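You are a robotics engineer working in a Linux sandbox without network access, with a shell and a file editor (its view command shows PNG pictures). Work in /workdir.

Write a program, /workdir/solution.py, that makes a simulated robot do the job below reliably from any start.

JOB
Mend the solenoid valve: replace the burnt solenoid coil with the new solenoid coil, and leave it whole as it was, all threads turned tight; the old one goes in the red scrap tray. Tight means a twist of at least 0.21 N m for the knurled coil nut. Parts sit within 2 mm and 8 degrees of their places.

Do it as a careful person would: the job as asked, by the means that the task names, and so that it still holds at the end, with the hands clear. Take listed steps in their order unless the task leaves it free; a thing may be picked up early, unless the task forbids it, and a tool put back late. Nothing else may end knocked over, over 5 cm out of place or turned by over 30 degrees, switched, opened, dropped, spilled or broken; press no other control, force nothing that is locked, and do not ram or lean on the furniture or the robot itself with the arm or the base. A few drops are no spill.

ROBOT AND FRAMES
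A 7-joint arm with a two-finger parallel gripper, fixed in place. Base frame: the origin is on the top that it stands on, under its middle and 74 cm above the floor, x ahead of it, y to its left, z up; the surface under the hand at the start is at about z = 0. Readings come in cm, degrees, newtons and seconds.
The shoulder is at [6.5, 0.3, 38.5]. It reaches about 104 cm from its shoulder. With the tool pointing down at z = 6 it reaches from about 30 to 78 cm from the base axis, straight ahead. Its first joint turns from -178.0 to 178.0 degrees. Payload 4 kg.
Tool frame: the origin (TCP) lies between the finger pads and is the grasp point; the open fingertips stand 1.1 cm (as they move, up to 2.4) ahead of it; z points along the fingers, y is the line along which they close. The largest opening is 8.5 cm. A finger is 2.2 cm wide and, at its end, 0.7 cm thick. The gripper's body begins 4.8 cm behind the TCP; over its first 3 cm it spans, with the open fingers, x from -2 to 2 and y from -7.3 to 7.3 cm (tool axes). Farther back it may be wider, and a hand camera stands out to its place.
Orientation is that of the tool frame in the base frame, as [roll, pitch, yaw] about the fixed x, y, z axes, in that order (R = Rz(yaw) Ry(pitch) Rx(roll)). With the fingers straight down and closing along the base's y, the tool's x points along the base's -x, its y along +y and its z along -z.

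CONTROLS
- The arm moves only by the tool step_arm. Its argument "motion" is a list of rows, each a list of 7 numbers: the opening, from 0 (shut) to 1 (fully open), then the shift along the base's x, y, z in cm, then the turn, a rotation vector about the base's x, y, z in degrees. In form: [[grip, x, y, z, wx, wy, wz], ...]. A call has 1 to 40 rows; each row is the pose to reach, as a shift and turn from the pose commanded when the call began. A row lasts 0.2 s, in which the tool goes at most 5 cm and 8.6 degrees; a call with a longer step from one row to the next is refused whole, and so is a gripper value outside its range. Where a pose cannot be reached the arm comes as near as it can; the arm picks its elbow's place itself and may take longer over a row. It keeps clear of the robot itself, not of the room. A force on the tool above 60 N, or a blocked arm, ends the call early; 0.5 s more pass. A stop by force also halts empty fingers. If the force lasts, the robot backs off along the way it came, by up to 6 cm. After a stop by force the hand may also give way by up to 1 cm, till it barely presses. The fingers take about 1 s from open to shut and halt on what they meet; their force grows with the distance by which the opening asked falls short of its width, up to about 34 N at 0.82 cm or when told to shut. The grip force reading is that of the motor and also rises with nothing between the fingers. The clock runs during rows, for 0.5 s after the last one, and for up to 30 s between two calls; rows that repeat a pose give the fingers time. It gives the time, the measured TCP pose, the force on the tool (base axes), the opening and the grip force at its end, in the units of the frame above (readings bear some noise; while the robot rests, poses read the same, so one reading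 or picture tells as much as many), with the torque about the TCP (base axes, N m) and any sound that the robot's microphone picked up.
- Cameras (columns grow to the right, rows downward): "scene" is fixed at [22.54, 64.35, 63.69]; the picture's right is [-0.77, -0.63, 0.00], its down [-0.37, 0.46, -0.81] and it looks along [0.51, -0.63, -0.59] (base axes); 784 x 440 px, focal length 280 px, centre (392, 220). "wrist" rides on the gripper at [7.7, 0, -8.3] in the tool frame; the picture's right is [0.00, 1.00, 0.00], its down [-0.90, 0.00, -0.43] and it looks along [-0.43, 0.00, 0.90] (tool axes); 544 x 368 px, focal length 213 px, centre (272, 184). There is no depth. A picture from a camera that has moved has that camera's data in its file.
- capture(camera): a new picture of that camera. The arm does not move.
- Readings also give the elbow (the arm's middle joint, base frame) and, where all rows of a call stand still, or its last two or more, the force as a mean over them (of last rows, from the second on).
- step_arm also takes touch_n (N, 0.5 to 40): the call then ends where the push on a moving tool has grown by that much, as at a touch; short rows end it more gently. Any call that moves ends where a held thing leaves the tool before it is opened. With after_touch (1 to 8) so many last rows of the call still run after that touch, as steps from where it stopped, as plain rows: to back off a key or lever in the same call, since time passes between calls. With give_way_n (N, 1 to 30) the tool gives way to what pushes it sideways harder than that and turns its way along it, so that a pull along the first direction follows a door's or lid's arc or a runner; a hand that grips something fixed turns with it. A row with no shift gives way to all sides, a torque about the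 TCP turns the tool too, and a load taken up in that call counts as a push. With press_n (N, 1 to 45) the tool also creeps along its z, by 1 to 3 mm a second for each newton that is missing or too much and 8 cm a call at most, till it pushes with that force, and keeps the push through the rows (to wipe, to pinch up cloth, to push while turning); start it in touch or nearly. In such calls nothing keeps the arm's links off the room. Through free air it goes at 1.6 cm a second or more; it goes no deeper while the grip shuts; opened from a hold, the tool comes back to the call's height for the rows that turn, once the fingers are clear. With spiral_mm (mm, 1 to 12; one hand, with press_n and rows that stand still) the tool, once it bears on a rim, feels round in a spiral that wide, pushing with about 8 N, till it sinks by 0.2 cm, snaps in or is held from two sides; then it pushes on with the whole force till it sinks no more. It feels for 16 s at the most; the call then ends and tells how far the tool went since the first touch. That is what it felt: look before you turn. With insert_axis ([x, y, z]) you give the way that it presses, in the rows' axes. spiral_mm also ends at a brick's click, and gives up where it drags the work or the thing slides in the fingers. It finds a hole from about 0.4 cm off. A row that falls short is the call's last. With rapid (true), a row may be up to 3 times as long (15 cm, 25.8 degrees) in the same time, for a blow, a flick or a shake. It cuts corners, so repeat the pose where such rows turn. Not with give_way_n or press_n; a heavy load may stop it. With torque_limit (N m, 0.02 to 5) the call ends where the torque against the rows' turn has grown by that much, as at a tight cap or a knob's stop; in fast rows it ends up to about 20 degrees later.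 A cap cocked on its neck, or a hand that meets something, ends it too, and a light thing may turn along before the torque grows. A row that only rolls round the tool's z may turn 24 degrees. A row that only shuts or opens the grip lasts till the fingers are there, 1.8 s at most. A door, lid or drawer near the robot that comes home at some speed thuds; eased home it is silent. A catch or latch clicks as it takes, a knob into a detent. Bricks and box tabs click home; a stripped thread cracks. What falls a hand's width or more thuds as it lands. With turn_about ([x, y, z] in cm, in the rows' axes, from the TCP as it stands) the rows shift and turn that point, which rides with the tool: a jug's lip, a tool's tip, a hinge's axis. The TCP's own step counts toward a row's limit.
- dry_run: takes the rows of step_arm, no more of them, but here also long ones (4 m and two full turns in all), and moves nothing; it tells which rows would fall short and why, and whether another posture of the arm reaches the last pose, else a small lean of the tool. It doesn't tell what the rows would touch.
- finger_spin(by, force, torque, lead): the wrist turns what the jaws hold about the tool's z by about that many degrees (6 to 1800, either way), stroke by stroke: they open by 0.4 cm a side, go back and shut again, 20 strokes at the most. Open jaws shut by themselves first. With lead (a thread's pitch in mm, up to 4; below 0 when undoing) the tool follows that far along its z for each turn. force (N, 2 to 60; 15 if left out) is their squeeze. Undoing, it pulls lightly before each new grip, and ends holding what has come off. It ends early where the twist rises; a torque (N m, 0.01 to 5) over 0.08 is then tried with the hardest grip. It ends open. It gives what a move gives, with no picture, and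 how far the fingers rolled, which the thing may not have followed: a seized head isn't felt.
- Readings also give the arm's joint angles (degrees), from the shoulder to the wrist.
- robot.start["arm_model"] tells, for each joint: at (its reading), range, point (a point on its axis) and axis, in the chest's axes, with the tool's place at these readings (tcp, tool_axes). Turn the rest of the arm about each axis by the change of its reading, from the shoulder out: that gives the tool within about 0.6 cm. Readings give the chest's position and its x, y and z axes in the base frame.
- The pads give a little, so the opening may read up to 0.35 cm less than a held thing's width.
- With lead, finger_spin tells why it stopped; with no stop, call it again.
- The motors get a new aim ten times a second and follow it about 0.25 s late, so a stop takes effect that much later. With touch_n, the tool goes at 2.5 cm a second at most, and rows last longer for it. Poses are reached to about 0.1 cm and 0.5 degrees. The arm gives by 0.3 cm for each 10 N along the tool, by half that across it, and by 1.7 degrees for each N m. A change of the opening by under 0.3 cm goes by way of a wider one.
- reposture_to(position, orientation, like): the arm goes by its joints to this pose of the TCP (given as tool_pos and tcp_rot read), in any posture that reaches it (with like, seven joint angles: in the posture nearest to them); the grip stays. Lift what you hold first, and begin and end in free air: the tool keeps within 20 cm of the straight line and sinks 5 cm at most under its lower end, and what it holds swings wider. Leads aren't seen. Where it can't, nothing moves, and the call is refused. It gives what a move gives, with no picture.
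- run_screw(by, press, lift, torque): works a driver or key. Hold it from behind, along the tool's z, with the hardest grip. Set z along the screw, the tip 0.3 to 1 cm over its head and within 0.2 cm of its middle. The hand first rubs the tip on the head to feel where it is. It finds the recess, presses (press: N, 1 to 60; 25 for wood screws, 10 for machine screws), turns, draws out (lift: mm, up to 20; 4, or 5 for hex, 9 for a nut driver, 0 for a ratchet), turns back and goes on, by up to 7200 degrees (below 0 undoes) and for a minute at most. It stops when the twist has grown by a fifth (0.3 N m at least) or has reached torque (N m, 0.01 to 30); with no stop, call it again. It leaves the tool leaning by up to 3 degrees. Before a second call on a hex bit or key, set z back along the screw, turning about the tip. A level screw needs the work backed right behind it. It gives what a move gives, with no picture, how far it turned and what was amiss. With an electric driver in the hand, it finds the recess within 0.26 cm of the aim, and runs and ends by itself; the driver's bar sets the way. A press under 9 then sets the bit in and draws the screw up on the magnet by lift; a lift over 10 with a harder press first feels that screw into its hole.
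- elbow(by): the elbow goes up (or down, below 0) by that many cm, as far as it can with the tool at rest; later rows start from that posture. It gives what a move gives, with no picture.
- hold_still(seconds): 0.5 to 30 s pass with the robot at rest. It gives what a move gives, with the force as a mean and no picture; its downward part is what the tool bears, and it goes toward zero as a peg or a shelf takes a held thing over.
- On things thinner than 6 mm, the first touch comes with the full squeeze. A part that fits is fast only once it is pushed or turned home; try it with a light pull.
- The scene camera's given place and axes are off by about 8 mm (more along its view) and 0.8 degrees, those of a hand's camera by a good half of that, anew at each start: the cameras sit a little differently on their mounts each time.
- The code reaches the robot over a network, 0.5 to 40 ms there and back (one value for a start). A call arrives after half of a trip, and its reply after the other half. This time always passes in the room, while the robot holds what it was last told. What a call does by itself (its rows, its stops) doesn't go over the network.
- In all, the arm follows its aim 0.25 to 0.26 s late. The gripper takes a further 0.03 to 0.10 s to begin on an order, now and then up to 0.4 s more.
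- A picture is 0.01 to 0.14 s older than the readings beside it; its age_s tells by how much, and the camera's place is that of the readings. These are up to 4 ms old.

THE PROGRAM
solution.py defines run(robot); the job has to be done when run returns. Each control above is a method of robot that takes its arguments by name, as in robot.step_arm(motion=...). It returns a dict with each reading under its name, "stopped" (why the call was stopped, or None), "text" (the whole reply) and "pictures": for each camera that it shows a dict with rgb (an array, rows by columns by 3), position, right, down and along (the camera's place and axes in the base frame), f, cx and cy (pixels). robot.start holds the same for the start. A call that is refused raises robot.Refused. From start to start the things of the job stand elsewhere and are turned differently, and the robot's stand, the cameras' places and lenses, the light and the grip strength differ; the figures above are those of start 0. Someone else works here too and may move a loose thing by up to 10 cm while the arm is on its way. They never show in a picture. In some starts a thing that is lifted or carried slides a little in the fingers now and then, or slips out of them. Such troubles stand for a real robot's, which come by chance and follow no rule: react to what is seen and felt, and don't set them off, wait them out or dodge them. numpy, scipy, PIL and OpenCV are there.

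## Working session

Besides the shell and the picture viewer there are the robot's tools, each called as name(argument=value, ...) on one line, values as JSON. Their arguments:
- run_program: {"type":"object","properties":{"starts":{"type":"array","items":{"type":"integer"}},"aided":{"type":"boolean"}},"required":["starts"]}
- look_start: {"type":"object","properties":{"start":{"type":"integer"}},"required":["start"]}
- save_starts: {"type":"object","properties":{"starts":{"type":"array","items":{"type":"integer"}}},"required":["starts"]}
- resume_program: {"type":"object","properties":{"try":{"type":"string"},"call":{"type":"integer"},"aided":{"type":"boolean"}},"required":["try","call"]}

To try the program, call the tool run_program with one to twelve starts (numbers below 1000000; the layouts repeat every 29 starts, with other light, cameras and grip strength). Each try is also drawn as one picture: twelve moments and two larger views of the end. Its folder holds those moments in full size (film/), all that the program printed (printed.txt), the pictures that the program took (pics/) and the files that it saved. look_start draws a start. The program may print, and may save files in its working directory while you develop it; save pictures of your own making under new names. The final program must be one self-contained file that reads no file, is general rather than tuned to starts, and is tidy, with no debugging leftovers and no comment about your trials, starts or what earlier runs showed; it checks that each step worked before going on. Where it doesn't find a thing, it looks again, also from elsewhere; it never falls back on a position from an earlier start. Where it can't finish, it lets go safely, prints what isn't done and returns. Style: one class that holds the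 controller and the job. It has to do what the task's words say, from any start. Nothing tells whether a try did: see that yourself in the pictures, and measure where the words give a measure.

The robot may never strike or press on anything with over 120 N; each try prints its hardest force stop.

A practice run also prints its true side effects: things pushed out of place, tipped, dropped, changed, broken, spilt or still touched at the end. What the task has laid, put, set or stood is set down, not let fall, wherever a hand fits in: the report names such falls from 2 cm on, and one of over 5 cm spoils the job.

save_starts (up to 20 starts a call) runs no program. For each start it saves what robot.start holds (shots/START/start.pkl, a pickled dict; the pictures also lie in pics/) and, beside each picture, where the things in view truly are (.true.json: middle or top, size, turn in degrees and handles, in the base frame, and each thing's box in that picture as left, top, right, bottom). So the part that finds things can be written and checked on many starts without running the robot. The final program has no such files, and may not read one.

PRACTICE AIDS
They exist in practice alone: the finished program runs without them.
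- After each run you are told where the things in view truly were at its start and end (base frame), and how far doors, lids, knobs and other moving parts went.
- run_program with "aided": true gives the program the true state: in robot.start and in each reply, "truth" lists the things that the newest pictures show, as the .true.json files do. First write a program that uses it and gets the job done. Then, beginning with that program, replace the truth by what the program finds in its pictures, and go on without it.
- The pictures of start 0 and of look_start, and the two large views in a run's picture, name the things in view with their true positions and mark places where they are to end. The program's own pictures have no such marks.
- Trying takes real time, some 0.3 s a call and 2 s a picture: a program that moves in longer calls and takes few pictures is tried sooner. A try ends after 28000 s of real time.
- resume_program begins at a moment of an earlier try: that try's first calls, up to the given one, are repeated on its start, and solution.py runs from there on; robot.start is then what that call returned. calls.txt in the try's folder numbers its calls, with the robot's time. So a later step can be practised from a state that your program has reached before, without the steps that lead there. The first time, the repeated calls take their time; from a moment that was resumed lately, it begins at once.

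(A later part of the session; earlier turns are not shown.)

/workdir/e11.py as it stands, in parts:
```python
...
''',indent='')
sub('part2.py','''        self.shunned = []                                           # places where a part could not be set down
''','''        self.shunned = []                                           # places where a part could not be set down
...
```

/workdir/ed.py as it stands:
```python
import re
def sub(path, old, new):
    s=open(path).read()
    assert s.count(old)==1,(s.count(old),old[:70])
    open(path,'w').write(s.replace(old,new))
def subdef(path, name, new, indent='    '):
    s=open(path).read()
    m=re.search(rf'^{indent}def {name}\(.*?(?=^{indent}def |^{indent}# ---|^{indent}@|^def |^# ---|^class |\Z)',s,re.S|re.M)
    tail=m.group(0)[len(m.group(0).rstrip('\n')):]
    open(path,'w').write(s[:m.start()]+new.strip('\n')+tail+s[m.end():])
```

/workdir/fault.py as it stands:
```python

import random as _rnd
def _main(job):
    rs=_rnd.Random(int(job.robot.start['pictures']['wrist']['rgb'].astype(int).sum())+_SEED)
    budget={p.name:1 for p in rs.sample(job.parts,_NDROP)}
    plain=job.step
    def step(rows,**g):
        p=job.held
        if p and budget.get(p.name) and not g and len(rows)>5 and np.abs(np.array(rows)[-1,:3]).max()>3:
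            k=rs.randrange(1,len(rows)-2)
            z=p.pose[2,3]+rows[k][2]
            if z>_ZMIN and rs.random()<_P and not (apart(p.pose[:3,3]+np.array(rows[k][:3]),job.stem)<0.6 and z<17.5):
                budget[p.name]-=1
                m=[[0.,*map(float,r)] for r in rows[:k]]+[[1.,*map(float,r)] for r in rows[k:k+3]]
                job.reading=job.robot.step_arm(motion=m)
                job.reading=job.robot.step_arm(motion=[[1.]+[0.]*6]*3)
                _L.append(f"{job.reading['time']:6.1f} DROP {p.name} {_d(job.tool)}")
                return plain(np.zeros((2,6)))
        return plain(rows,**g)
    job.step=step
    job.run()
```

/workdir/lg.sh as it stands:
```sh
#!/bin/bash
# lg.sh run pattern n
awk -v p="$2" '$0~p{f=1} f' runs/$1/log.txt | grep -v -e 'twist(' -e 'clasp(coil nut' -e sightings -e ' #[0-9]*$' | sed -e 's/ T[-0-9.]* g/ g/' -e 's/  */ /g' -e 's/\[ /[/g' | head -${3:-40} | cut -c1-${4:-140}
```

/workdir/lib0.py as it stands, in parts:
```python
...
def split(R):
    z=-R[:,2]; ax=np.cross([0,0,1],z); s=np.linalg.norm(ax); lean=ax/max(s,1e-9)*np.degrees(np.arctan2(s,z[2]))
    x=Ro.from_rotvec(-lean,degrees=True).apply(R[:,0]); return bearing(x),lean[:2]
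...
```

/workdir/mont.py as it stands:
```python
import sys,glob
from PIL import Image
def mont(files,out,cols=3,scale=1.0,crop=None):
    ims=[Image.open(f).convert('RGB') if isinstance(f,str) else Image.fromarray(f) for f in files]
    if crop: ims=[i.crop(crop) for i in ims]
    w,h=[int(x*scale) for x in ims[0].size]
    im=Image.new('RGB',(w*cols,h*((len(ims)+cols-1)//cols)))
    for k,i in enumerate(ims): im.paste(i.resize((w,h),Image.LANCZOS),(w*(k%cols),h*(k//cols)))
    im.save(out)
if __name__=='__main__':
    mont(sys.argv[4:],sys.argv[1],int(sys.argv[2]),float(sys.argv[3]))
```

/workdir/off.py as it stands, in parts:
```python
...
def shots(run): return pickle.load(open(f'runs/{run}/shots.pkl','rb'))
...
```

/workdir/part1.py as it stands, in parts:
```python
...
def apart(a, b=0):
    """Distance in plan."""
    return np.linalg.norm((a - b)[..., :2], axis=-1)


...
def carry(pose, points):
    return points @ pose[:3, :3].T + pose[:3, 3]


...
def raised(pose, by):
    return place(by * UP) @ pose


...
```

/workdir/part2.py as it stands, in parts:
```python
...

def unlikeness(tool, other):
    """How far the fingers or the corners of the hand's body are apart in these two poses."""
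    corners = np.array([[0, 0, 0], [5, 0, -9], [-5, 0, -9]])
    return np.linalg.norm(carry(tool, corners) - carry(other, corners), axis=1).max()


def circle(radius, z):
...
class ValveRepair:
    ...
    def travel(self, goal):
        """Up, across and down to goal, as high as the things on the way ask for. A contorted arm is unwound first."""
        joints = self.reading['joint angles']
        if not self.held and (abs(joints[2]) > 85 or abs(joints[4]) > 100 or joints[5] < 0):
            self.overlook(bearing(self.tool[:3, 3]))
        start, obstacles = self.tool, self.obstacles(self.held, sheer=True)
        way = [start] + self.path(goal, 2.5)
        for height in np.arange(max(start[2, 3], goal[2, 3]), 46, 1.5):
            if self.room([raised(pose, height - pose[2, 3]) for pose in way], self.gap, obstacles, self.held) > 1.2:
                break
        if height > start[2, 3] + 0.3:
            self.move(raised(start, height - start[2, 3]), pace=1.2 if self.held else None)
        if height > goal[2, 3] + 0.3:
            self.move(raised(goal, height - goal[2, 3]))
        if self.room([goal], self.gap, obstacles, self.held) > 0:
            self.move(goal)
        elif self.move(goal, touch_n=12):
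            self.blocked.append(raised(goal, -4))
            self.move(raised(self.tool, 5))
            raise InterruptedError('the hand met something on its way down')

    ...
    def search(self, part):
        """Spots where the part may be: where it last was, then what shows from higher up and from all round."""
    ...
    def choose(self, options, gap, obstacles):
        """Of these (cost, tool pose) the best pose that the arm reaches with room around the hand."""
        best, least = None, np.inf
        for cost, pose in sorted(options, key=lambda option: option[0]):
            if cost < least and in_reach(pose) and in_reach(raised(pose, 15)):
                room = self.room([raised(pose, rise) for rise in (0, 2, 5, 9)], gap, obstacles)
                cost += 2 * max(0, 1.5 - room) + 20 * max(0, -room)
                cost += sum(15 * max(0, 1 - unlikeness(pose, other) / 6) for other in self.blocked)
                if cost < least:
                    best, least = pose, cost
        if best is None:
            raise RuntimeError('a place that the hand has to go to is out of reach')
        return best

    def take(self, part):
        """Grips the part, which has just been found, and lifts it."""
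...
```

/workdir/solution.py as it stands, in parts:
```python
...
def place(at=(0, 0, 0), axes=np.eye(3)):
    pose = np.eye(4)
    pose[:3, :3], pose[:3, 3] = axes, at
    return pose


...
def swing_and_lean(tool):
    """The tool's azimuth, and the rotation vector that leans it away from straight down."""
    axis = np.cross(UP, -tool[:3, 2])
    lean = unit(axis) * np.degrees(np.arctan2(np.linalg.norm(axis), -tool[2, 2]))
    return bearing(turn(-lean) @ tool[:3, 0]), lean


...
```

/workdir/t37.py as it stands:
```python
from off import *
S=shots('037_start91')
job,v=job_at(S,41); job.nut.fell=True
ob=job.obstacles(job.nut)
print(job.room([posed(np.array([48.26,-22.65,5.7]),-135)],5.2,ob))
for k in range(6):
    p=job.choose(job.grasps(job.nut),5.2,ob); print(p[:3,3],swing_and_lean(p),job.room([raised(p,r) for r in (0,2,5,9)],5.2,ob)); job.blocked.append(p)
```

```bash
cd /workdir; python3 - <<'E'
from ed import *
sub('part2.py','cost += 2 * max(0, 1.5 - room) + 20 * max(0, -room)','cost += 2 * max(0, 1.5 - room) + (10 - 20 * room) * (room < 0)')
subdef('part2.py','unlikeness','''
def unlikeness(tool, other):
    """How far apart, in plan, the fingers or the corners of the hand's body are in these two poses."""
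    corners = np.array([[0, 0, 0], [5, 0, -9], [-5, 0, -9]])
    return apart(carry(tool, corners), carry(other, corners)).max()
''',indent='')
sub('part2.py','self.blocked.append(raised(goal, -4))','self.blocked.append(goal)')
E
awk 'length>120{print FILENAME": "FNR}' part1.py part2.py; python3 t37.py; (cat part1.py part2.py dev.py fault.py; echo '_SEED=5;_NDROP=2;_ZMIN=10;_P=0.5') > solution.py
```

```text
-1.2281358332551569
[ 48.26 -22.65   2.65] (-175.16262152684075, array([ 0., -0.,  0.])) 0.21491768277853485
[ 48.26 -22.65   2.65] (14.837378473159244, array([ 0., -0.,  0.])) 0.4948787891183356
[ 47.76 -23.14   2.88] (44.83737847315925, array([ 25.38, -25.53,   0.  ])) 1.5960898237125551
[ 47.87 -22.54   2.89] (-15.162621526840754, array([ -5.23, -19.3 ,   0.  ])) 0.4387090775197183
[ 48.12 -23.19   2.91] (74.83737847315922, array([27.03, -7.32,  0.  ])) 0.06339840520859275
[ 48.26 -22.65   2.65] (-175.16262152684075, array([ 0., -0.,  0.])) 0.21491768277853485
```

run_program(starts=[111,112,113,114,115,116,117,118,119,120,121,122], aided=true)

```text
start 111: the program ran to its end; ended at 670 s after 343 calls; force stops 0; side effects: none; picture: runs/041_start111/film.png
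truly, at the start (base frame, cm): solenoid coil middle [51.1, -28.1, 2.2], turned 128.0 degrees; coil spacer middle [53.0, -19.0, 10.3], turned 0.0 degrees; solenoid coil middle [53.0, -19.5, 12.8], turned 0.0 degrees; knurled coil nut middle [53.0, -19.0, 15.8], turned 0.0 degrees; burnt solenoid coil middle [53.0, -19.5, 7.7], turned 0.0 degrees; red scrap tray top [80.0, -16.0, 0.4], turned 0.0 degrees; leaflet middle [45.5, 14.2, 13.3], turned 17.0 degrees
truly, at the end (base frame, cm): solenoid coil middle [53.0, -19.5, 7.7], turned 1.0 degrees; coil spacer middle [53.0, -19.1, 10.2], turned 0.0 degrees; solenoid coil middle [53.0, -19.5, 12.8], turned 0.0 degrees; knurled coil nut middle [53.0, -19.0, 15.8], turned 84.0 degrees; burnt solenoid coil middle [80.0, -16.0, 2.6], turned 77.0 degrees; red scrap tray top [80.0, -16.0, 0.4], turned 0.0 degrees; scrap tray middle [80.0, -16.0, 1.5], turned 0.0 degrees; leaflet middle [45.5, 14.2, 13.3], turned 17.0 degrees
real 664 troubles ['spacer slipped out of t', 'burnt coil slipped out ']

start 112: the program ran to its end; ended at 641 s after 328 calls; force stops 0; side effects: none; picture: runs/041_start112/film.png
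truly, at the start (base frame, cm): solenoid coil middle [39.4, 29.5, 2.2], turned -79.0 degrees; coil spacer middle [34.0, 48.0, 10.3], turned 90.0 degrees; solenoid coil middle [34.5, 48.0, 12.8], turned 90.0 degrees; knurled coil nut middle [34.0, 48.0, 15.8], turned 90.0 degrees; burnt solenoid coil middle [34.5, 48.0, 7.7], turned 90.0 degrees; red scrap tray top [31.0, 75.0, 0.4], turned 90.0 degrees
truly, at the end (base frame, cm): solenoid coil middle [34.4, 48.0, 7.7], turned 90.0 degrees; coil spacer middle [34.0, 48.0, 10.2], turned 90.0 degrees; solenoid coil middle [34.4, 48.0, 12.8], turned 90.0 degrees; knurled coil nut middle [34.0, 48.0, 15.8], turned 167.0 degrees; burnt solenoid coil middle [30.9, 74.9, 2.6], turned 158.0 degrees; red scrap tray top [31.0, 75.0, 0.4], turned 90.0 degrees; leaflet middle [9.1, 58.6, 13.3], turned 78.0 degrees; scrap tray middle [31.0, 75.0, 1.5], turned 90.0 degrees
real 619 troubles ['sound coil slipped out ']

start 113: the program ran to its end; ended at 852 s after 428 calls; force stops 0; side effects: none; picture: runs/041_start113/film.png
truly, at the start (base frame, cm): solenoid coil middle [58.9, -11.2, 2.2], turned -89.0 degrees; coil spacer middle [53.0, 1.0, 10.3], turned 0.0 degrees; solenoid coil middle [53.0, 0.5, 12.8], turned 0.0 degrees; knurled coil nut middle [53.0, 1.0, 15.8], turned 0.0 degrees; burnt solenoid coil middle [53.0, 0.5, 7.7], turned 0.0 degrees; red scrap tray top [80.0, 4.0, 0.4], turned 0.0 degrees
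truly, at the end (base frame, cm): solenoid coil middle [53.0, 0.5, 7.7], turned 0.0 degrees; solenoid coil middle [53.0, 0.5, 12.8], turned 0.0 degrees; knurled coil nut middle [53.0, 1.0, 15.8], turned -138.0 degrees; burnt solenoid coil middle [80.8, 4.1, 2.6], turned -87.0 degrees; red scrap tray top [80.0, 4.0, 0.4], turned 0.0 degrees; leaflet middle [39.2, 26.4, 13.3], turned 5.0 degrees; scrap tray middle [80.0, 4.0, 1.5], turned 0.0 degrees
real 875 troubles ['spacer slipped out of t', 'burnt coil slipped out ']

start 114: the program ran to its end; ended at 726 s after 369 calls; force stops 0; side effects: none; picture: runs/041_start114/film.png
truly, at the start (base frame, cm): solenoid coil middle [65.6, 35.2, 2.2], turned -36.0 degrees; coil spacer middle [55.2, 18.4, 10.3], turned -135.0 degrees; solenoid coil middle [54.8, 18.7, 12.8], turned -135.0 degrees; knurled coil nut middle [55.2, 18.4, 15.8], turned -135.0 degrees; burnt solenoid coil middle [54.8, 18.7, 7.7], turned -135.0 degrees; red scrap tray top [38.2, -2.8, 0.4], turned -135.0 degrees
truly, at the end (base frame, cm): solenoid coil middle [54.8, 18.7, 7.7], turned -133.0 degrees; coil spacer middle [55.2, 18.4, 10.2], turned -135.0 degrees; solenoid coil middle [54.8, 18.7, 12.8], turned -134.0 degrees; knurled coil nut middle [55.2, 18.4, 15.8], turned -66.0 degrees; burnt solenoid coil middle [38.9, -2.8, 2.6], turned 85.0 degrees; red scrap tray top [38.2, -2.8, 0.4], turned -135.0 degrees; leaflet middle [81.3, 2.1, 13.3], turned -153.0 degrees; scrap tray middle [38.2, -2.8, 1.5], turned -135.0 degrees
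real 734 troubles ['coil nut slipped out of', 'new coil slipped out of']

start 115: the program ran to its end; ended at 733 s after 377 calls; force stops 0; side effects: none; picture: runs/041_start115/film.png
truly, at the start (base frame, cm): solenoid coil middle [56.9, 19.3, 2.2], turned 5.0 degrees; coil spacer middle [43.8, 24.1, 10.3], turned 45.0 degrees; solenoid coil middle [44.2, 23.7, 12.8], turned 45.0 degrees; knurled coil nut middle [43.8, 24.1, 15.8], turned 45.0 degrees; burnt solenoid coil middle [44.2, 23.7, 7.7], turned 45.0 degrees; red scrap tray top [60.8, 45.3, 0.4], turned 45.0 degrees
truly, at the end (base frame, cm): solenoid coil middle [44.2, 23.7, 7.7], turned 45.0 degrees; coil spacer middle [43.9, 24.0, 10.2], turned -161.0 degrees; solenoid coil middle [44.2, 23.7, 12.8], turned 45.0 degrees; knurled coil nut middle [43.8, 24.1, 15.8], turned 132.0 degrees; burnt solenoid coil middle [61.0, 45.3, 2.6], turned 125.0 degrees; red scrap tray top [60.8, 45.3, 0.4], turned 45.0 degrees; leaflet middle [19.7, 41.9, 13.3], turned 39.0 degrees; scrap tray middle [60.8, 45.3, 1.5], turned 45.0 degrees
real 790 troubles ['sound coil slipped out ', 'spacer slipped out of t']

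start 116: the program ran to its end; ended at 730 s after 381 calls; force stops 0; side effects: none; picture: runs/041_start116/film.png
truly, at the start (base frame, cm): solenoid coil middle [53.4, -3.5, 2.2], turned 136.0 degrees; coil spacer middle [52.3, -15.6, 10.3], turned -45.0 degrees; solenoid coil middle [52.0, -15.9, 12.8], turned -45.0 degrees; knurled coil nut middle [52.3, -15.6, 15.8], turned -45.0 degrees; burnt solenoid coil middle [52.0, -15.9, 7.7], turned -45.0 degrees; red scrap tray top [73.5, -32.5, 0.4], turned -45.0 degrees
truly, at the end (base frame, cm): solenoid coil middle [52.0, -15.9, 7.7], turned -44.0 degrees; coil spacer middle [52.4, -15.6, 10.2], turned -46.0 degrees; solenoid coil middle [52.0, -15.9, 12.8], turned -45.0 degrees; knurled coil nut middle [52.3, -15.6, 15.8], turned -155.0 degrees; burnt solenoid coil middle [73.9, -32.6, 2.6], turned 66.0 degrees; red scrap tray top [73.5, -32.5, 0.4], turned -45.0 degrees; leaflet middle [70.3, 6.7, 13.3], turned -53.0 degrees; scrap tray middle [73.5, -32.5, 1.5], turned -45.0 degrees
real 711 troubles ['coil nut slipped out of', 'fingers missed the new ']

start 117: the program ran to its end; ended at 942 s after 475 calls; force stops 0; side effects: none; picture: runs/041_start117/film.png
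truly, at the start (base frame, cm): solenoid coil middle [42.0, 13.1, 2.2], turned -67.0 degrees; coil spacer middle [43.8, 31.1, 10.3], turned 45.0 degrees; solenoid coil middle [44.2, 30.8, 12.8], turned 45.0 degrees; knurled coil nut middle [43.8, 31.1, 15.8], turned 45.0 degrees; burnt solenoid coil middle [44.2, 30.8, 7.7], turned 45.0 degrees; red scrap tray top [60.8, 52.3, 0.4], turned 45.0 degrees; leaflet middle [19.5, 40.9, 13.3], turned 35.0 degrees
truly, at the end (base frame, cm): solenoid coil middle [44.2, 30.8, 7.7], turned 49.0 degrees; coil spacer middle [43.9, 31.1, 10.2], turned 45.0 degrees; solenoid coil middle [44.2, 30.8, 12.8], turned 45.0 degrees; knurled coil nut middle [43.8, 31.1, 15.8], turned -97.0 degrees; burnt solenoid coil middle [60.5, 52.9, 2.6], turned -38.0 degrees; red scrap tray top [60.8, 52.3, 0.4], turned 45.0 degrees; leaflet middle [14.4, 47.6, 13.3], turned 58.0 degrees; scrap tray middle [60.8, 52.3, 1.5], turned 45.0 degrees
real 1040 troubles ['coil nut slipped out of', 'burnt coil slipped out ', 'burnt coil found no foo']

start 118: the program ran to its end; ended at 682 s after 369 calls; force stops 0; side effects: none; picture: runs/041_start118/film.png
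truly, at the start (base frame, cm): solenoid coil middle [32.2, 49.7, 2.2], turned 20.0 degrees; coil spacer middle [19.0, 53.0, 10.3], turned 90.0 degrees; solenoid coil middle [19.5, 53.0, 12.8], turned 90.0 degrees; knurled coil nut middle [19.0, 53.0, 15.8], turned 90.0 degrees; burnt solenoid coil middle [19.5, 53.0, 7.7], turned 90.0 degrees; red scrap tray top [16.0, 80.0, 0.4], turned 90.0 degrees; leaflet middle [-15.6, 46.0, 13.3], turned 88.0 degrees
truly, at the end (base frame, cm): solenoid coil middle [19.5, 53.0, 7.7], turned 90.0 degrees; solenoid coil middle [19.5, 53.0, 12.8], turned 90.0 degrees; knurled coil nut middle [19.0, 53.0, 15.8], turned 174.0 degrees; burnt solenoid coil middle [15.8, 80.2, 2.6], turned 173.0 degrees; red scrap tray top [16.0, 80.0, 0.4], turned 90.0 degrees; scrap tray middle [16.0, 80.0, 1.5], turned 90.0 degrees; leaflet middle [-15.6, 46.0, 13.3], turned 88.0 degrees
real 720 troubles ['sound coil slipped out ', 'spacer slipped out of t', 'spacer slipped out of t']

start 119: the program ran to its end; ended at 976 s after 502 calls; force stops 0; side effects: none; picture: runs/041_start119/film.png
truly, at the start (base frame, cm): solenoid coil middle [33.5, 37.8, 2.2], turned 99.0 degrees; coil spacer middle [19.0, 53.0, 10.3], turned 90.0 degrees; solenoid coil middle [19.5, 53.0, 12.8], turned 90.0 degrees; knurled coil nut middle [19.0, 53.0, 15.8], turned 90.0 degrees; burnt solenoid coil middle [19.5, 53.0, 7.7], turned 90.0 degrees; red scrap tray top [16.0, 80.0, 0.4], turned 90.0 degrees; leaflet middle [-1.9, 48.0, 13.3], turned 85.0 degrees
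truly, at the end (base frame, cm): solenoid coil middle [19.4, 53.0, 7.7], turned 92.0 degrees; coil spacer middle [19.1, 53.0, 10.2], turned 90.0 degrees; solenoid coil middle [19.5, 53.0, 12.8], turned 90.0 degrees; knurled coil nut middle [19.0, 53.0, 15.8], turned -180.0 degrees; burnt solenoid coil middle [16.2, 80.2, 2.3], turned -8.0 degrees; red scrap tray top [16.0, 80.0, 0.4], turned 90.0 degrees; leaflet middle [-8.0, 48.0, 13.3], turned 87.0 degrees; scrap tray middle [16.0, 80.0, 1.5], turned 90.0 degrees
real 999 troubles ['burnt coil slipped out ', 'new coil slipped out of']

start 120: the program ran to its end; ended at 798 s after 391 calls; force stops 0; side effects: none; picture: runs/041_start120/film.png
truly, at the start (base frame, cm): solenoid coil middle [43.3, -1.5, 2.2], turned 29.0 degrees; coil spacer middle [52.3, -15.6, 10.3], turned -45.0 degrees; solenoid coil middle [52.0, -15.9, 12.8], turned -45.0 degrees; knurled coil nut middle [52.3, -15.6, 15.8], turned -45.0 degrees; burnt solenoid coil middle [52.0, -15.9, 7.7], turned -45.0 degrees; red scrap tray top [73.5, -32.5, 0.4], turned -45.0 degrees
truly, at the end (base frame, cm): solenoid coil middle [52.1, -15.9, 7.7], turned -42.0 degrees; coil spacer middle [52.3, -15.5, 10.2], turned -48.0 degrees; solenoid coil middle [51.9, -15.9, 12.8], turned -45.0 degrees; knurled coil nut middle [52.3, -15.6, 15.8], turned 43.0 degrees; burnt solenoid coil middle [73.6, -32.7, 2.6], turned 65.0 degrees; red scrap tray top [73.5, -32.5, 0.4], turned -45.0 degrees; leaflet middle [68.5, 4.3, 13.3], turned -52.0 degrees; scrap tray middle [73.5, -32.5, 1.5], turned -45.0 degrees
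real 849 troubles ['spacer slipped out of t', 'new coil slipped out of']

start 121: the program ran to its end; ended at 697 s after 373 calls; force stops 0; side effects: none; picture: runs/041_start121/film.png
truly, at the start (base frame, cm): solenoid coil middle [55.3, 17.7, 2.2], turned 156.0 degrees; solenoid coil middle [48.0, 25.5, 12.8], turned 0.0 degrees; knurled coil nut middle [48.0, 26.0, 15.8], turned 0.0 degrees; burnt solenoid coil middle [48.0, 25.5, 7.7], turned 0.0 degrees; red scrap tray top [75.0, 29.0, 0.4], turned 0.0 degrees
truly, at the end (base frame, cm): solenoid coil middle [48.0, 25.5, 7.7], turned -2.0 degrees; solenoid coil middle [48.0, 25.5, 12.8], turned 0.0 degrees; knurled coil nut middle [48.0, 26.0, 15.8], turned 80.0 degrees; burnt solenoid coil middle [75.1, 29.2, 2.6], turned 112.0 degrees; red scrap tray top [75.0, 29.0, 0.4], turned 0.0 degrees; leaflet middle [51.8, 59.7, 13.3], turned -17.0 degrees; scrap tray middle [75.0, 29.0, 1.5], turned 0.0 degrees
real 703 troubles ['spacer slipped out of t', 'burnt coil slipped out ', 'fingers missed the new ', 'sound coil slipped out ']

start 122: the program ran to its end; ended at 372 s after 196 calls; force stops 0; side effects: wm burnt was dropped, not set down; picture: runs/041_start122/film.png
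truly, at the start (base frame, cm): solenoid coil middle [42.3, -2.6, 2.2], turned -14.0 degrees; coil spacer middle [52.3, -15.6, 10.3], turned -45.0 degrees; solenoid coil middle [52.0, -15.9, 12.8], turned -45.0 degrees; knurled coil nut middle [52.3, -15.6, 15.8], turned -45.0 degrees; burnt solenoid coil middle [52.0, -15.9, 7.7], turned -45.0 degrees; red scrap tray top [73.5, -32.5, 0.4], turned -45.0 degrees
truly, at the end (base frame, cm): solenoid coil middle [42.3, -2.6, 2.2], turned -14.0 degrees; coil spacer middle [36.1, -29.1, 0.5], turned -46.0 degrees; solenoid coil middle [53.7, -32.4, 2.2], turned -45.0 degrees; knurled coil nut middle [44.8, -26.0, 0.9], turned -111.0 degrees; burnt solenoid coil middle [98.1, -21.7, 1.9], turned 130.0 degrees; red scrap tray top [74.0, -34.4, 0.4], turned -48.0 degrees; scrap tray middle [74.0, -34.4, 1.5], turned -48.0 degrees
Stopped: the burnt coil is not to be found. Not done: scrap the burnt coil; fit the new coil; fit the spacer; fit the sound coil; screw the nut tight; check the tray; check the valve.
real 395 troubles ['coil nut slipped out of', 'spacer slipped out of t', 'burnt coil slipped out ', 'burnt coil is not to be']
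```

```bash
cd /workdir; cat part1.py part2.py > solution.py; cp part1.py part1_v6.py; cp part2.py part2_v6.py
./lg.sh 041_start122 'DROP burnt' 14 150; grep -h DROP runs/041_start122/log.txt
cat > t39.py <<'E'
from off import *
import glob,re
for r in ('041_start117','041_start119'):
    last=None
    for x in shots(r):
        for t in x['truth']:
            if t['name']=='leaflet' and (last is None or t['centre']!=last):
                print(r,round(x['t']),t['centre'],t['yaw'],'tool',x['p']); last=t['centre']
print('burnt coil slips and what followed')
for run in sorted(glob.glob('runs/0[2-4]*/log.txt')):
    L=open(run).read().split('\n')
    idx=[i for i,l in enumerate(L) if 'burnt coil slipped' in l and l[7]!=' ']
    if not idx: continue
    rest=L[idx[-1]+1:]
    j=next((k for k,l in enumerate(rest) if re.match(r'\s*[\d.]+ recover',l)),0)
    rest=rest[j:]
    k=next((k for k,l in enumerate(rest) if 'put_on' in l),len(rest))
    print(run[5:-8],'injected' if any('DROP burnt' in l for l in L) else 'natural','retaken' if any('take(burnt' in l for l in rest[:k]) else 'NOT RETAKEN', [re.search(r'\[.*',l).group(0)[:32] for l in rest[:k] if re.search(r'find\(burnt coil\) -> +\[',l)][:1])
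E
python3 t39.py
```

```text
 286.1 DROP burnt coil [52.41 -15.54 31.96]y-135t180
 290.1 recover() -> 
 291.8 scrap() -> !!RuntimeError('the burnt coil is not to be found') 
 291.8 find(scrap tray) -> [73.93 -34.25 0. ]y42t0
 291.8 close_look(scrap tray,[73.46 -32.38 0. ]) -> q0.89/c0.90@[73.93 -34.25 0. ]y42t0 
 291.8 look_at([73.46 -32.38 0. ],32) -> view [64.07 -26.03 31.84]y-45t180 F[0.0, -0.4, -1.0] g5.16 0.1 q[-18, 50, 17, 45, -12, 86, -15]
 291.8 move() -> False [52.38 -15.69 35.02]y-135t180 F[0.5, 0.2, -0.1] g5.16 0.0 q[6, 30, 40, 83, -19, 74, -99]
 297.5 find(burnt coil) -> !!RuntimeError('the burnt coil is not to be found') [52.41 -15.54 28.22]y-135t0
 297.5 seen_on_stem(burnt coil) -> False [52.41 -15.54 28.22]y-135t0
 297.5 move() -> False [64.1 -26.06 34.86]y-45t180 F[-1.1, -0.3, -0.2] g5.16 0.1 q[-19, 50, 17, 40, -12, 91, -15]
 302.5 move() -> False [52.38 -15.64 21.88]y-135t180 F[0.8, -0.1, 0.0] g5.16 0.1 q[3, 39, 36, 94, -26, 55, -94]
 308.6 move() -> False [52.42 -15.61 34.26]y-135t180 F[0.1, 0.0, 0.4] g5.16 0.1 q[6, 30, 40, 84, -20, 73, -99]
 313.0 move() -> False [52.36 -15.47 23.69]y-90t180 F[0.0, 0.6, 0.2] g5.16 0.0 q[-2, 36, 26, 93, -18, 56, -56]
 318.0 look_at([52.41 -15.54 28.22],36,None) -> view [52.45 -9.91 35.97]y-90t180 F[-0.6, -0.5, -0.3] g5.16 0.0 q[6, 26, 28, 84, -12, 73, -67]
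 286.1 DROP burnt coil [ 52.41 -15.54  31.96]y-135t180
041_start117 7 [19.5, 40.9, 13.3] 35.0 tool [18.34 52.91 41.99]
041_start117 294 [14.4, 47.6, 13.3] 58.0 tool [50.73 46.84 31.89]
041_start117 902 [-8.6, 83.5, 13.3] -135.0 tool [20.14 62.91 32.97]
041_start117 915 [14.4, 47.6, 13.3] 58.0 tool [36.09 65.04 34.12]
041_start119 8 [-1.9, 48.0, 13.3] 85.0 tool [27.85 48.6  42.04]
041_start119 291 [-8.0, 48.0, 13.3] 87.0 tool [12.02 69.31 32.03]
burnt coil slips and what followed
021_start23 injected retaken ['[17.53 77.96  2.14]y-119t0']
021_start26 injected retaken ['[128.78  26.17   2.1 ]y-87t90']
021_start27 injected NOT RETAKEN ['[28.76 -2.94  2.54]y-52t180']
021_start28 injected retaken ['[76.61 86.87  2.1 ]y46t90']
021_start4 injected retaken ['[ 98.3  -65.66   2.1 ]y-44t90']
025_start39 natural retaken ['[55.14 18.4   7.65]y135t0']
026_start52 natural retaken ['[28.98 52.94  7.65]y-2t0']
036_start78 natural retaken ['[25.97 52.02  7.65]y180t0']
041_start111 injected retaken ['[ 52.98 -18.98   7.65]y-110t0']
041_start113 injected retaken ['[33.92 11.19  2.14]y-104t180']
041_start117 injected retaken ['[31.95 51.77  3.01]y-45t90']
041_start119 injected retaken ['[20.15 35.76  2.1 ]y-34t90']
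041_start121 injected retaken ['[47.95 26.    7.65]y-87t0']
041_start122 injected NOT RETAKEN []
```

```bash
cd /workdir; cat > t40.py <<'E'
from off import *
import glob
for r in ('041_start117','041_start119'):
    print(r,[l.strip()[:70] for l in open(f'runs/{r}/log.txt') if 'DROP' in l])
    for x in shots(r):
        if 215<x['t']<312: print(' ',round(x['t']),x['p'],[(t['name'][:5],t['centre']) for t in x['truth'] if t['name'] in('leaflet','burnt solenoid coil')])
print('leaflet moves in all runs')
for run in sorted(glob.glob('runs/03[6-8]*')+glob.glob('runs/04*')):
    try: S=shots(run[5:])
    except Exception: continue
    first=None;seen=0
    for x in S:
        for t in x['truth']:
            if t['name']=='leaflet':
                c=np.array(t['centre'])
                if first is None: first=c
                d=apart(c,first)
                if d<.3: seen=x['t']
                elif d<15: print(run[5:],round(seen),round(x['t']),round(d,1)); first=c
E
python3 t40.py
```

```text
041_start117 ['192.0 DROP coil nut [51.5  24.32 20.57]y3t180', '283.5 DROP burnt coil [43.8  31.09 31.98]y-46t180']
  218 [43.84 31.23 21.15] [('burnt', [44.2, 30.8, 7.7]), ('leafl', [19.5, 40.9, 13.3])]
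  234 [43.8  31.36 21.93] [('burnt', [44.2, 30.8, 7.7]), ('leafl', [19.5, 40.9, 13.3])]
  245 [43.84 31.23 19.91] [('burnt', [44.2, 30.8, 7.7]), ('leafl', [19.5, 40.9, 13.3])]
  263 [50.78 46.81 32.07] [('burnt', [44.2, 30.8, 7.7]), ('leafl', [19.5, 40.9, 13.3])]
  268 [43.9  31.03 22.17] [('burnt', [44.2, 30.8, 7.7]), ('leafl', [19.5, 40.9, 13.3])]
  280 [43.8  31.12 23.18] [('burnt', [44.1, 30.8, 19.5]), ('leafl', [19.5, 40.9, 13.3])]
  294 [50.73 46.84 31.89] [('burnt', [31.5, 51.8, 1.9]), ('leafl', [14.4, 47.6, 13.3])]
  304 [43.79 31.11 21.99] [('burnt', [31.5, 51.8, 1.9]), ('leafl', [14.4, 47.6, 13.3])]
041_start119 ['280.1 DROP burnt coil [19.11 53.08 32.01]y-0t179', '470.7 DROP new coil [19.19 52.81 22.17]y1t179']
  229 [19.06 52.84 22.11] [('burnt', [19.5, 53.0, 7.7]), ('leafl', [-1.9, 48.0, 13.3])]
  241 [18.95 53.04 19.8 ] [('burnt', [19.5, 53.0, 7.7]), ('leafl', [-1.9, 48.0, 13.3])]
  259 [11.71 69.27 32.04] [('burnt', [19.5, 53.0, 7.7]), ('leafl', [-1.9, 48.0, 13.3])]
  264 [19.07 52.98 22.03] [('burnt', [19.5, 53.0, 7.7]), ('leafl', [-1.9, 48.0, 13.3])]
  276 [19.02 53.   23.19] [('burnt', [19.5, 53.0, 19.5]), ('leafl', [-1.9, 48.0, 13.3])]
  291 [12.02 69.31 32.03] [('burnt', [20.5, 35.5, 1.9]), ('leafl', [-8.0, 48.0, 13.3])]
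  302 [19.   52.96 22.  ] [('burnt', [20.5, 35.5, 1.9]), ('leafl', [-8.0, 48.0, 13.3])]
  311 [18.98 53.13 23.48] [('burnt', [20.5, 35.5, 1.9]), ('leafl', [-8.0, 48.0, 13.3])]
leaflet moves in all runs
036_start74 520 532 1.5
036_start74 564 576 1.5
041_start113 273 288 4.6
041_start117 280 294 8.4
041_start119 276 291 6.1
041_start122 282 298 1.9
```

```bash
cd /workdir; python3 - <<'E'
from off import *
for x in shots('036_start74'):
    if 495<x['t']<600: print(round(x['t']),x['p'],round(swing_and_lean(place(x['p'],x['R']))[0]),[(t['centre'],t['yaw'],t['tilt']) for t in x['truth'] if t['name']=='leaflet'])
E
awk '$1>=515 && $1<=533' runs/036_start74/log.txt | grep -v sightings | sed 's/  */ /g' | cut -c1-170 | head; diff <(sed -n '/def travel/,/def twist/p' runs/036_start74/solution.py) <(sed -n '/def travel/,/def twist/p' solution.py)
```

```text
498 [34.54 45.68 34.  ] 120 [([50.2, 47.8, 13.3], -8.0, 0)]
502 [40.83 18.62 22.02] 120 [([50.2, 47.8, 13.3], -8.0, 0)]
505 [67.06 33.47 21.98] 90 [([50.2, 47.8, 13.3], -8.0, 0)]
511 [26.36 38.22 21.93] 60 [([50.2, 47.8, 13.3], -8.0, 0)]
513 [38.64 34.07 22.09] 58 [([50.2, 47.8, 13.3], -8.0, 0)]
520 [17.41 43.89 21.98] 178 [([50.2, 47.8, 13.3], -8.0, 0)]
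532 [29.04 43.29  7.61] 178 [([50.7, 49.2, 13.3], -12.0, 0)]
540 [25.99 38.77 22.01] 57 [([50.7, 49.2, 13.3], -12.0, 0)]
544 [25.96 38.8  35.92] 57 [([50.7, 49.2, 13.3], -12.0, 0)]
548 [35.34 18.74 21.99] 57 [([50.7, 49.2, 13.3], -12.0, 0)]
550 [43.44 19.03 22.07] 57 [([50.7, 49.2, 13.3], -12.0, 0)]
553 [27.56 40.48 21.86] 57 [([50.7, 49.2, 13.3], -12.0, 0)]
557 [40.38 46.2  32.94] 0 [([50.7, 49.2, 13.3], -12.0, 0)]
564 [17.68 46.36 21.82] 180 [([50.7, 49.2, 13.3], -12.0, 0)]
576 [28.95 46.4   7.66] 180 [([51.3, 50.6, 13.3], -16.0, 0)]
584 [26.23 41.52 21.97] 60 [([51.3, 50.6, 13.3], -16.0, 0)]
588 [26.13 41.63 35.91] 60 [([51.3, 50.6, 13.3], -16.0, 0)]
592 [35.39 18.67 22.06] 60 [([51.3, 50.6, 13.3], -16.0, 0)]
594 [36.85 14.9  21.95] 60 [([51.3, 50.6, 13.3], -16.0, 0)]
598 [37.56 46.21 34.07] 0 [([51.3, 50.6, 13.3], -16.0, 0)]
 520.2 #63
 520.2 take(coil nut) -> !!InterruptedError('the coil nut is no longer where it was') [28.92 43.42 1.62]y-2t91
 520.2 choose() -> [29. 43.42 2.82]y178t180 
 520.2 move() -> False [17.41 43.86 28.06]y178t180 F[0.1, 0.2, -0.1] T0.02 g5.16 0.0 q[64, 28, -16, 96, 9, 58, 94]
 523.1 move() -> False [29.04 43.29 7.61]y178t180 F[0.2, -0.3, -0.5] T-0.01 g5.16 0.1 q[56, 51, -10, 98, 14, 32, 104]
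 532.2 #64
 532.2 recover() -> 
17a18
>             self.blocked.append(goal)
```

```bash
cd /workdir; cat part1.py part2.py > solution.py; cp solution.py final_v6.py; python3 -c "import solution"; awk 'length>120' solution.py | wc -l; grep -n -i -E "truth|pickle|\bopen\(|trial|earlier run|debug" solution.py; grep -n "#" solution.py | grep -v -- '-----' | cut -c1-130; wc -l solution.py; md5sum solution.py
```

```text
0
73:# Bounds of log brightness, log red/green and log green/blue, each relative to the bench.
416:PALM_STOP = 11.3          # the lowest TCP over the stem at which the palm stays off its tip
419:STROKE = 220              # how far the wrist turns the nut in one grip
420:TORQUES = (0.42, 0.32)    # N m: asked of the last turn, the second where the fingers slip at the first
421:PITCHES = (-30, -15, 0, 15, 30, 38, 45, 52, 60)   # of the hand just above the bench
423:KNURL_ALLOWANCE = 0.22    # the quality that the stripes of a lying nut take from its match
424:KNURL_BLUR = 0.3          # the least shift of the nut in the fingers that a picture tells reliably
425:EVEN_CONTRAST = 1.65      # between that of a part's plain end and that of its ringed end
426:CLUTTER_TOP = 27          # how high unknown things on the bench are taken to be
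428:# How far a fit may go in x, y, z and about x, y, z.
481:        self.in_sight, self.bare = np.zeros((2, *CELLS.shape[:2]))  # how often each cell was seen, and seen as bench
482:        self.shunned = []                                           # places where a part could not be set down
483:        self.blocked = []                                           # tool poses that something kept the hand from
1225 solution.py
4cf56b9059c0766ffec1a2481763b74f  solution.py
```

run_program(starts=[1012,1013,1014,1015,1016,1017,1018,1019,1020,1021,1022,1023])

```text
start 1012: the program ran to its end; ended at 621 s after 312 calls; force stops 0; side effects: none; picture: runs/042_start1012/film.png
truly, at the start (base frame, cm): solenoid coil middle [58.9, -11.2, 2.2], turned -89.0 degrees; coil spacer middle [53.0, 1.0, 10.3], turned 0.0 degrees; solenoid coil middle [53.0, 0.5, 12.8], turned 0.0 degrees; knurled coil nut middle [53.0, 1.0, 15.8], turned 0.0 degrees; burnt solenoid coil middle [53.0, 0.5, 7.7], turned 0.0 degrees; red scrap tray top [80.0, 4.0, 0.4], turned 0.0 degrees; leaflet middle [40.2, 21.9, 13.3], turned 9.0 degrees
truly, at the end (base frame, cm): solenoid coil middle [53.0, 0.5, 7.7], turned 1.0 degrees; coil spacer middle [53.0, 0.9, 10.2], turned 0.0 degrees; solenoid coil middle [53.0, 0.5, 12.8], turned 0.0 degrees; knurled coil nut middle [53.0, 1.0, 15.8], turned 82.0 degrees; burnt solenoid coil middle [80.0, 4.0, 2.6], turned 92.0 degrees; red scrap tray top [80.0, 4.0, 0.4], turned 0.0 degrees; leaflet middle [40.2, 21.9, 13.3], turned 9.0 degrees; scrap tray middle [80.0, 4.0, 1.5], turned 0.0 degrees

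start 1013: the program ran to its end; ended at 656 s after 337 calls; force stops 0; side effects: none; picture: runs/042_start1013/film.png
truly, at the start (base frame, cm): solenoid coil middle [65.6, 35.2, 2.2], turned -36.0 degrees; coil spacer middle [55.2, 18.4, 10.3], turned -135.0 degrees; solenoid coil middle [54.8, 18.7, 12.8], turned -135.0 degrees; knurled coil nut middle [55.2, 18.4, 15.8], turned -135.0 degrees; burnt solenoid coil middle [54.8, 18.7, 7.7], turned -135.0 degrees; red scrap tray top [38.2, -2.8, 0.4], turned -135.0 degrees; scrap tray middle [38.2, -2.8, 1.5], turned -135.0 degrees
truly, at the end (base frame, cm): solenoid coil middle [54.8, 18.7, 7.7], turned -135.0 degrees; coil spacer middle [55.1, 18.4, 10.2], turned -136.0 degrees; solenoid coil middle [54.8, 18.7, 12.8], turned -135.0 degrees; knurled coil nut middle [55.2, 18.4, 15.8], turned -51.0 degrees; burnt solenoid coil middle [38.7, -2.8, 2.6], turned 86.0 degrees; red scrap tray top [38.2, -2.8, 0.4], turned -135.0 degrees; leaflet middle [81.3, 2.1, 13.3], turned -153.0 degrees; scrap tray middle [38.2, -2.8, 1.5], turned -135.0 degrees

start 1014: the program ran to its end; ended at 258 s after 142 calls; force stops 0; side effects: none; picture: runs/042_start1014/film.png
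truly, at the start (base frame, cm): solenoid coil middle [56.9, 19.2, 2.2], turned 5.0 degrees; coil spacer middle [43.8, 24.0, 10.3], turned 45.0 degrees; solenoid coil middle [44.2, 23.7, 12.8], turned 45.0 degrees; knurled coil nut middle [43.8, 24.0, 15.8], turned 45.0 degrees; burnt solenoid coil middle [44.2, 23.7, 7.7], turned 45.0 degrees; red scrap tray top [60.8, 45.3, 0.4], turned 45.0 degrees; leaflet middle [19.7, 41.9, 13.3], turned 39.0 degrees
truly, at the end (base frame, cm): solenoid coil middle [56.9, 19.2, 2.2], turned 5.0 degrees; coil spacer middle [43.8, 24.0, 10.3], turned 45.0 degrees; solenoid coil middle [44.2, 23.7, 12.9], turned 45.0 degrees; knurled coil nut middle [68.6, 11.3, 1.5], turned -177.0 degrees; burnt solenoid coil middle [44.2, 23.7, 7.7], turned 45.0 degrees; red scrap tray top [60.8, 45.3, 0.4], turned 45.0 degrees
Stopped: the coil nut is not to be found. Not done: take off the nut; take off the sound coil; take off the spacer; scrap the burnt coil; fit the new coil; fit the spacer; fit the sound coil; screw the nut tight; check the tray; check the valve.

start 1015: the program ran to its end; ended at 631 s after 315 calls; force stops 0; side effects: none; picture: runs/042_start1015/film.png
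truly, at the start (base frame, cm): solenoid coil middle [53.4, -3.5, 2.2], turned 136.0 degrees; coil spacer middle [52.3, -15.6, 10.3], turned -45.0 degrees; solenoid coil middle [52.0, -15.9, 12.8], turned -45.0 degrees; knurled coil nut middle [52.3, -15.6, 15.8], turned -45.0 degrees; burnt solenoid coil middle [52.0, -15.9, 7.7], turned -45.0 degrees; red scrap tray top [73.5, -32.5, 0.4], turned -45.0 degrees; leaflet middle [70.3, 6.7, 13.3], turned -53.0 degrees
truly, at the end (base frame, cm): solenoid coil middle [52.0, -15.8, 7.7], turned -45.0 degrees; coil spacer middle [52.4, -15.6, 10.2], turned -45.0 degrees; solenoid coil middle [52.0, -15.9, 12.8], turned -45.0 degrees; knurled coil nut middle [52.3, -15.6, 15.8], turned 39.0 degrees; burnt solenoid coil middle [73.7, -32.5, 2.6], turned 67.0 degrees; red scrap tray top [73.5, -32.5, 0.4], turned -45.0 degrees; leaflet middle [70.3, 6.7, 13.3], turned -53.0 degrees; scrap tray middle [73.5, -32.5, 1.5], turned -45.0 degrees

start 1016: the program ran to its end; ended at 651 s after 324 calls; force stops 0; side effects: none; picture: runs/042_start1016/film.png
truly, at the start (base frame, cm): solenoid coil middle [42.0, 13.1, 2.2], turned -67.0 degrees; coil spacer middle [43.8, 31.1, 10.3], turned 45.0 degrees; solenoid coil middle [44.2, 30.8, 12.8], turned 45.0 degrees; knurled coil nut middle [43.8, 31.1, 15.8], turned 45.0 degrees; burnt solenoid coil middle [44.2, 30.8, 7.7], turned 45.0 degrees; red scrap tray top [60.8, 52.3, 0.4], turned 45.0 degrees; leaflet middle [19.5, 40.9, 13.3], turned 35.0 degrees
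truly, at the end (base frame, cm): solenoid coil middle [44.1, 30.8, 7.7], turned 43.0 degrees; coil spacer middle [43.8, 31.2, 10.2], turned 44.0 degrees; solenoid coil middle [44.2, 30.8, 12.8], turned 45.0 degrees; knurled coil nut middle [43.8, 31.1, 15.8], turned 126.0 degrees; burnt solenoid coil middle [61.3, 52.3, 2.6], turned 130.0 degrees; red scrap tray top [60.8, 52.3, 0.4], turned 45.0 degrees; leaflet middle [19.5, 40.9, 13.3], turned 35.0 degrees; scrap tray middle [60.8, 52.3, 1.5], turned 45.0 degrees

start 1017: the program ran to its end; ended at 652 s after 346 calls; force stops 0; side effects: none; picture: runs/042_start1017/film.png
truly, at the start (base frame, cm): solenoid coil middle [32.2, 49.7, 2.2], turned 20.0 degrees; coil spacer middle [19.0, 53.0, 10.3], turned 90.0 degrees; solenoid coil middle [19.5, 53.0, 12.8], turned 90.0 degrees; knurled coil nut middle [19.0, 53.0, 15.8], turned 90.0 degrees; burnt solenoid coil middle [19.5, 53.0, 7.7], turned 90.0 degrees; red scrap tray top [16.0, 80.0, 0.4], turned 90.0 degrees
truly, at the end (base frame, cm): solenoid coil middle [19.5, 53.0, 7.7], turned 90.0 degrees; solenoid coil middle [19.5, 53.0, 12.8], turned 90.0 degrees; knurled coil nut middle [19.0, 53.0, 15.8], turned 180.0 degrees; burnt solenoid coil middle [15.8, 79.3, 2.6], turned 169.0 degrees; red scrap tray top [16.0, 80.0, 0.4], turned 90.0 degrees; scrap tray middle [16.0, 80.0, 1.5], turned 90.0 degrees; leaflet middle [-15.6, 46.0, 13.3], turned 88.0 degrees

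start 1018: the program ran to its end; ended at 668 s after 353 calls; force stops 0; side effects: none; picture: runs/042_start1018/film.png
truly, at the start (base frame, cm): solenoid coil middle [33.5, 37.8, 2.2], turned 99.0 degrees; coil spacer middle [19.0, 53.0, 10.3], turned 90.0 degrees; solenoid coil middle [19.5, 53.0, 12.8], turned 90.0 degrees; knurled coil nut middle [19.0, 53.0, 15.8], turned 90.0 degrees; burnt solenoid coil middle [19.5, 53.0, 7.7], turned 90.0 degrees; red scrap tray top [16.0, 80.0, 0.4], turned 90.0 degrees; leaflet middle [-1.9, 48.0, 13.3], turned 85.0 degrees
truly, at the end (base frame, cm): solenoid coil middle [19.5, 53.0, 7.7], turned 89.0 degrees; solenoid coil middle [19.5, 53.0, 12.8], turned 90.0 degrees; knurled coil nut middle [19.0, 53.0, 15.8], turned 179.0 degrees; burnt solenoid coil middle [16.2, 80.3, 2.6], turned 170.0 degrees; red scrap tray top [16.0, 80.0, 0.4], turned 90.0 degrees; leaflet middle [-1.9, 48.0, 13.3], turned 85.0 degrees; scrap tray middle [16.0, 80.0, 1.5], turned 90.0 degrees

start 1019: the program ran to its end; ended at 720 s after 385 calls; force stops 1, the hardest at 72 N; side effects: none; picture: runs/042_start1019/film.png
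truly, at the start (base frame, cm): solenoid coil middle [43.3, -1.5, 2.2], turned 29.0 degrees; coil spacer middle [52.3, -15.6, 10.3], turned -45.0 degrees; solenoid coil middle [52.0, -15.9, 12.8], turned -45.0 degrees; knurled coil nut middle [52.3, -15.6, 15.8], turned -45.0 degrees; burnt solenoid coil middle [52.0, -15.9, 7.7], turned -45.0 degrees; red scrap tray top [73.5, -32.5, 0.4], turned -45.0 degrees; leaflet middle [68.5, 4.3, 13.3], turned -52.0 degrees
truly, at the end (base frame, cm): solenoid coil middle [52.0, -15.8, 7.7], turned -45.0 degrees; solenoid coil middle [52.0, -15.9, 12.8], turned -45.0 degrees; knurled coil nut middle [52.3, -15.6, 15.8], turned 36.0 degrees; burnt solenoid coil middle [73.8, -32.4, 2.6], turned 67.0 degrees; red scrap tray top [73.5, -32.5, 0.4], turned -45.0 degrees; leaflet middle [68.5, 4.3, 13.3], turned -52.0 degrees; scrap tray middle [73.5, -32.5, 1.5], turned -45.0 degrees

start 1020: the program ran to its end; ended at 634 s after 312 calls; force stops 0; side effects: none; picture: runs/042_start1020/film.png
truly, at the start (base frame, cm): solenoid coil middle [55.3, 17.7, 2.2], turned 156.0 degrees; coil spacer middle [48.0, 26.0, 10.3], turned 0.0 degrees; solenoid coil middle [48.0, 25.5, 12.8], turned 0.0 degrees; knurled coil nut middle [48.0, 26.0, 15.8], turned 0.0 degrees; burnt solenoid coil middle [48.0, 25.5, 7.7], turned 0.0 degrees; red scrap tray top [75.0, 29.0, 0.4], turned 0.0 degrees; leaflet middle [51.7, 59.7, 13.3], turned -16.0 degrees
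truly, at the end (base frame, cm): solenoid coil middle [48.0, 25.5, 7.7], turned -5.0 degrees; coil spacer middle [48.0, 26.0, 10.2], turned 0.0 degrees; solenoid coil middle [48.0, 25.5, 12.8], turned 0.0 degrees; knurled coil nut middle [48.0, 26.0, 15.8], turned -139.0 degrees; burnt solenoid coil middle [75.1, 28.9, 2.6], turned 111.0 degrees; red scrap tray top [75.0, 29.0, 0.4], turned 0.0 degrees; scrap tray middle [75.0, 29.0, 1.5], turned 0.0 degrees; leaflet middle [51.7, 59.7, 13.3], turned -16.0 degrees

start 1021: the program ran to its end; ended at 662 s after 333 calls; force stops 0; side effects: none; picture: runs/042_start1021/film.png
truly, at the start (base frame, cm): solenoid coil middle [42.3, -2.6, 2.2], turned -14.0 degrees; coil spacer middle [52.3, -15.6, 10.3], turned -45.0 degrees; solenoid coil middle [52.0, -15.9, 12.8], turned -45.0 degrees; knurled coil nut middle [52.3, -15.6, 15.8], turned -45.0 degrees; burnt solenoid coil middle [52.0, -15.9, 7.7], turned -45.0 degrees; red scrap tray top [73.5, -32.5, 0.4], turned -45.0 degrees; leaflet middle [62.0, 4.9, 13.3], turned -56.0 degrees
truly, at the end (base frame, cm): solenoid coil middle [52.0, -15.9, 7.7], turned -45.0 degrees; coil spacer middle [52.3, -15.6, 10.2], turned -46.0 degrees; solenoid coil middle [52.0, -15.9, 12.8], turned -45.0 degrees; knurled coil nut middle [52.3, -15.6, 15.8], turned 33.0 degrees; burnt solenoid coil middle [73.7, -32.6, 2.6], turned 67.0 degrees; red scrap tray top [73.5, -32.5, 0.4], turned -45.0 degrees; leaflet middle [62.0, 4.9, 13.3], turned -56.0 degrees; scrap tray middle [73.5, -32.5, 1.5], turned -45.0 degrees

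start 1022: the program ran to its end; ended at 650 s after 344 calls; force stops 0; side effects: none; picture: runs/042_start1022/film.png
truly, at the start (base frame, cm): solenoid coil middle [37.9, 30.0, 2.2], turned 99.0 degrees; coil spacer middle [34.0, 48.0, 10.3], turned 90.0 degrees; solenoid coil middle [34.5, 48.0, 12.8], turned 90.0 degrees; knurled coil nut middle [34.0, 48.0, 15.8], turned 90.0 degrees; burnt solenoid coil middle [34.5, 48.0, 7.7], turned 90.0 degrees; red scrap tray top [31.0, 75.0, 0.4], turned 90.0 degrees; leaflet middle [12.7, 49.0, 13.3], turned 93.0 degrees
truly, at the end (base frame, cm): solenoid coil middle [34.5, 48.0, 7.7], turned 91.0 degrees; solenoid coil middle [34.5, 48.0, 12.8], turned 90.0 degrees; knurled coil nut middle [34.0, 48.0, 15.8], turned 172.0 degrees; burnt solenoid coil middle [30.8, 74.9, 2.6], turned 158.0 degrees; red scrap tray top [31.0, 75.0, 0.4], turned 90.0 degrees; leaflet middle [12.7, 49.0, 13.3], turned 93.0 degrees; scrap tray middle [31.0, 75.0, 1.5], turned 90.0 degrees

start 1023: the program ran to its end; ended at 618 s after 312 calls; force stops 0; side effects: none; picture: runs/042_start1023/film.png
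truly, at the start (base frame, cm): solenoid coil middle [27.8, 41.9, 2.2], turned 100.0 degrees; coil spacer middle [19.0, 53.0, 10.3], turned 90.0 degrees; solenoid coil middle [19.5, 53.0, 12.8], turned 90.0 degrees; knurled coil nut middle [19.0, 53.0, 15.8], turned 90.0 degrees; burnt solenoid coil middle [19.5, 53.0, 7.7], turned 90.0 degrees; red scrap tray top [16.0, 80.0, 0.4], turned 90.0 degrees; leaflet middle [-15.7, 45.5, 13.3], turned 79.0 degrees
truly, at the end (base frame, cm): solenoid coil middle [19.5, 53.0, 7.7], turned 90.0 degrees; solenoid coil middle [19.5, 53.0, 12.8], turned 90.0 degrees; knurled coil nut middle [19.0, 53.0, 15.8], turned 155.0 degrees; burnt solenoid coil middle [16.0, 79.8, 2.6], turned 168.0 degrees; red scrap tray top [16.0, 80.0, 0.4], turned 90.0 degrees; scrap tray middle [16.0, 80.0, 1.5], turned 90.0 degrees; leaflet middle [-15.7, 45.5, 13.3], turned 79.0 degrees
```

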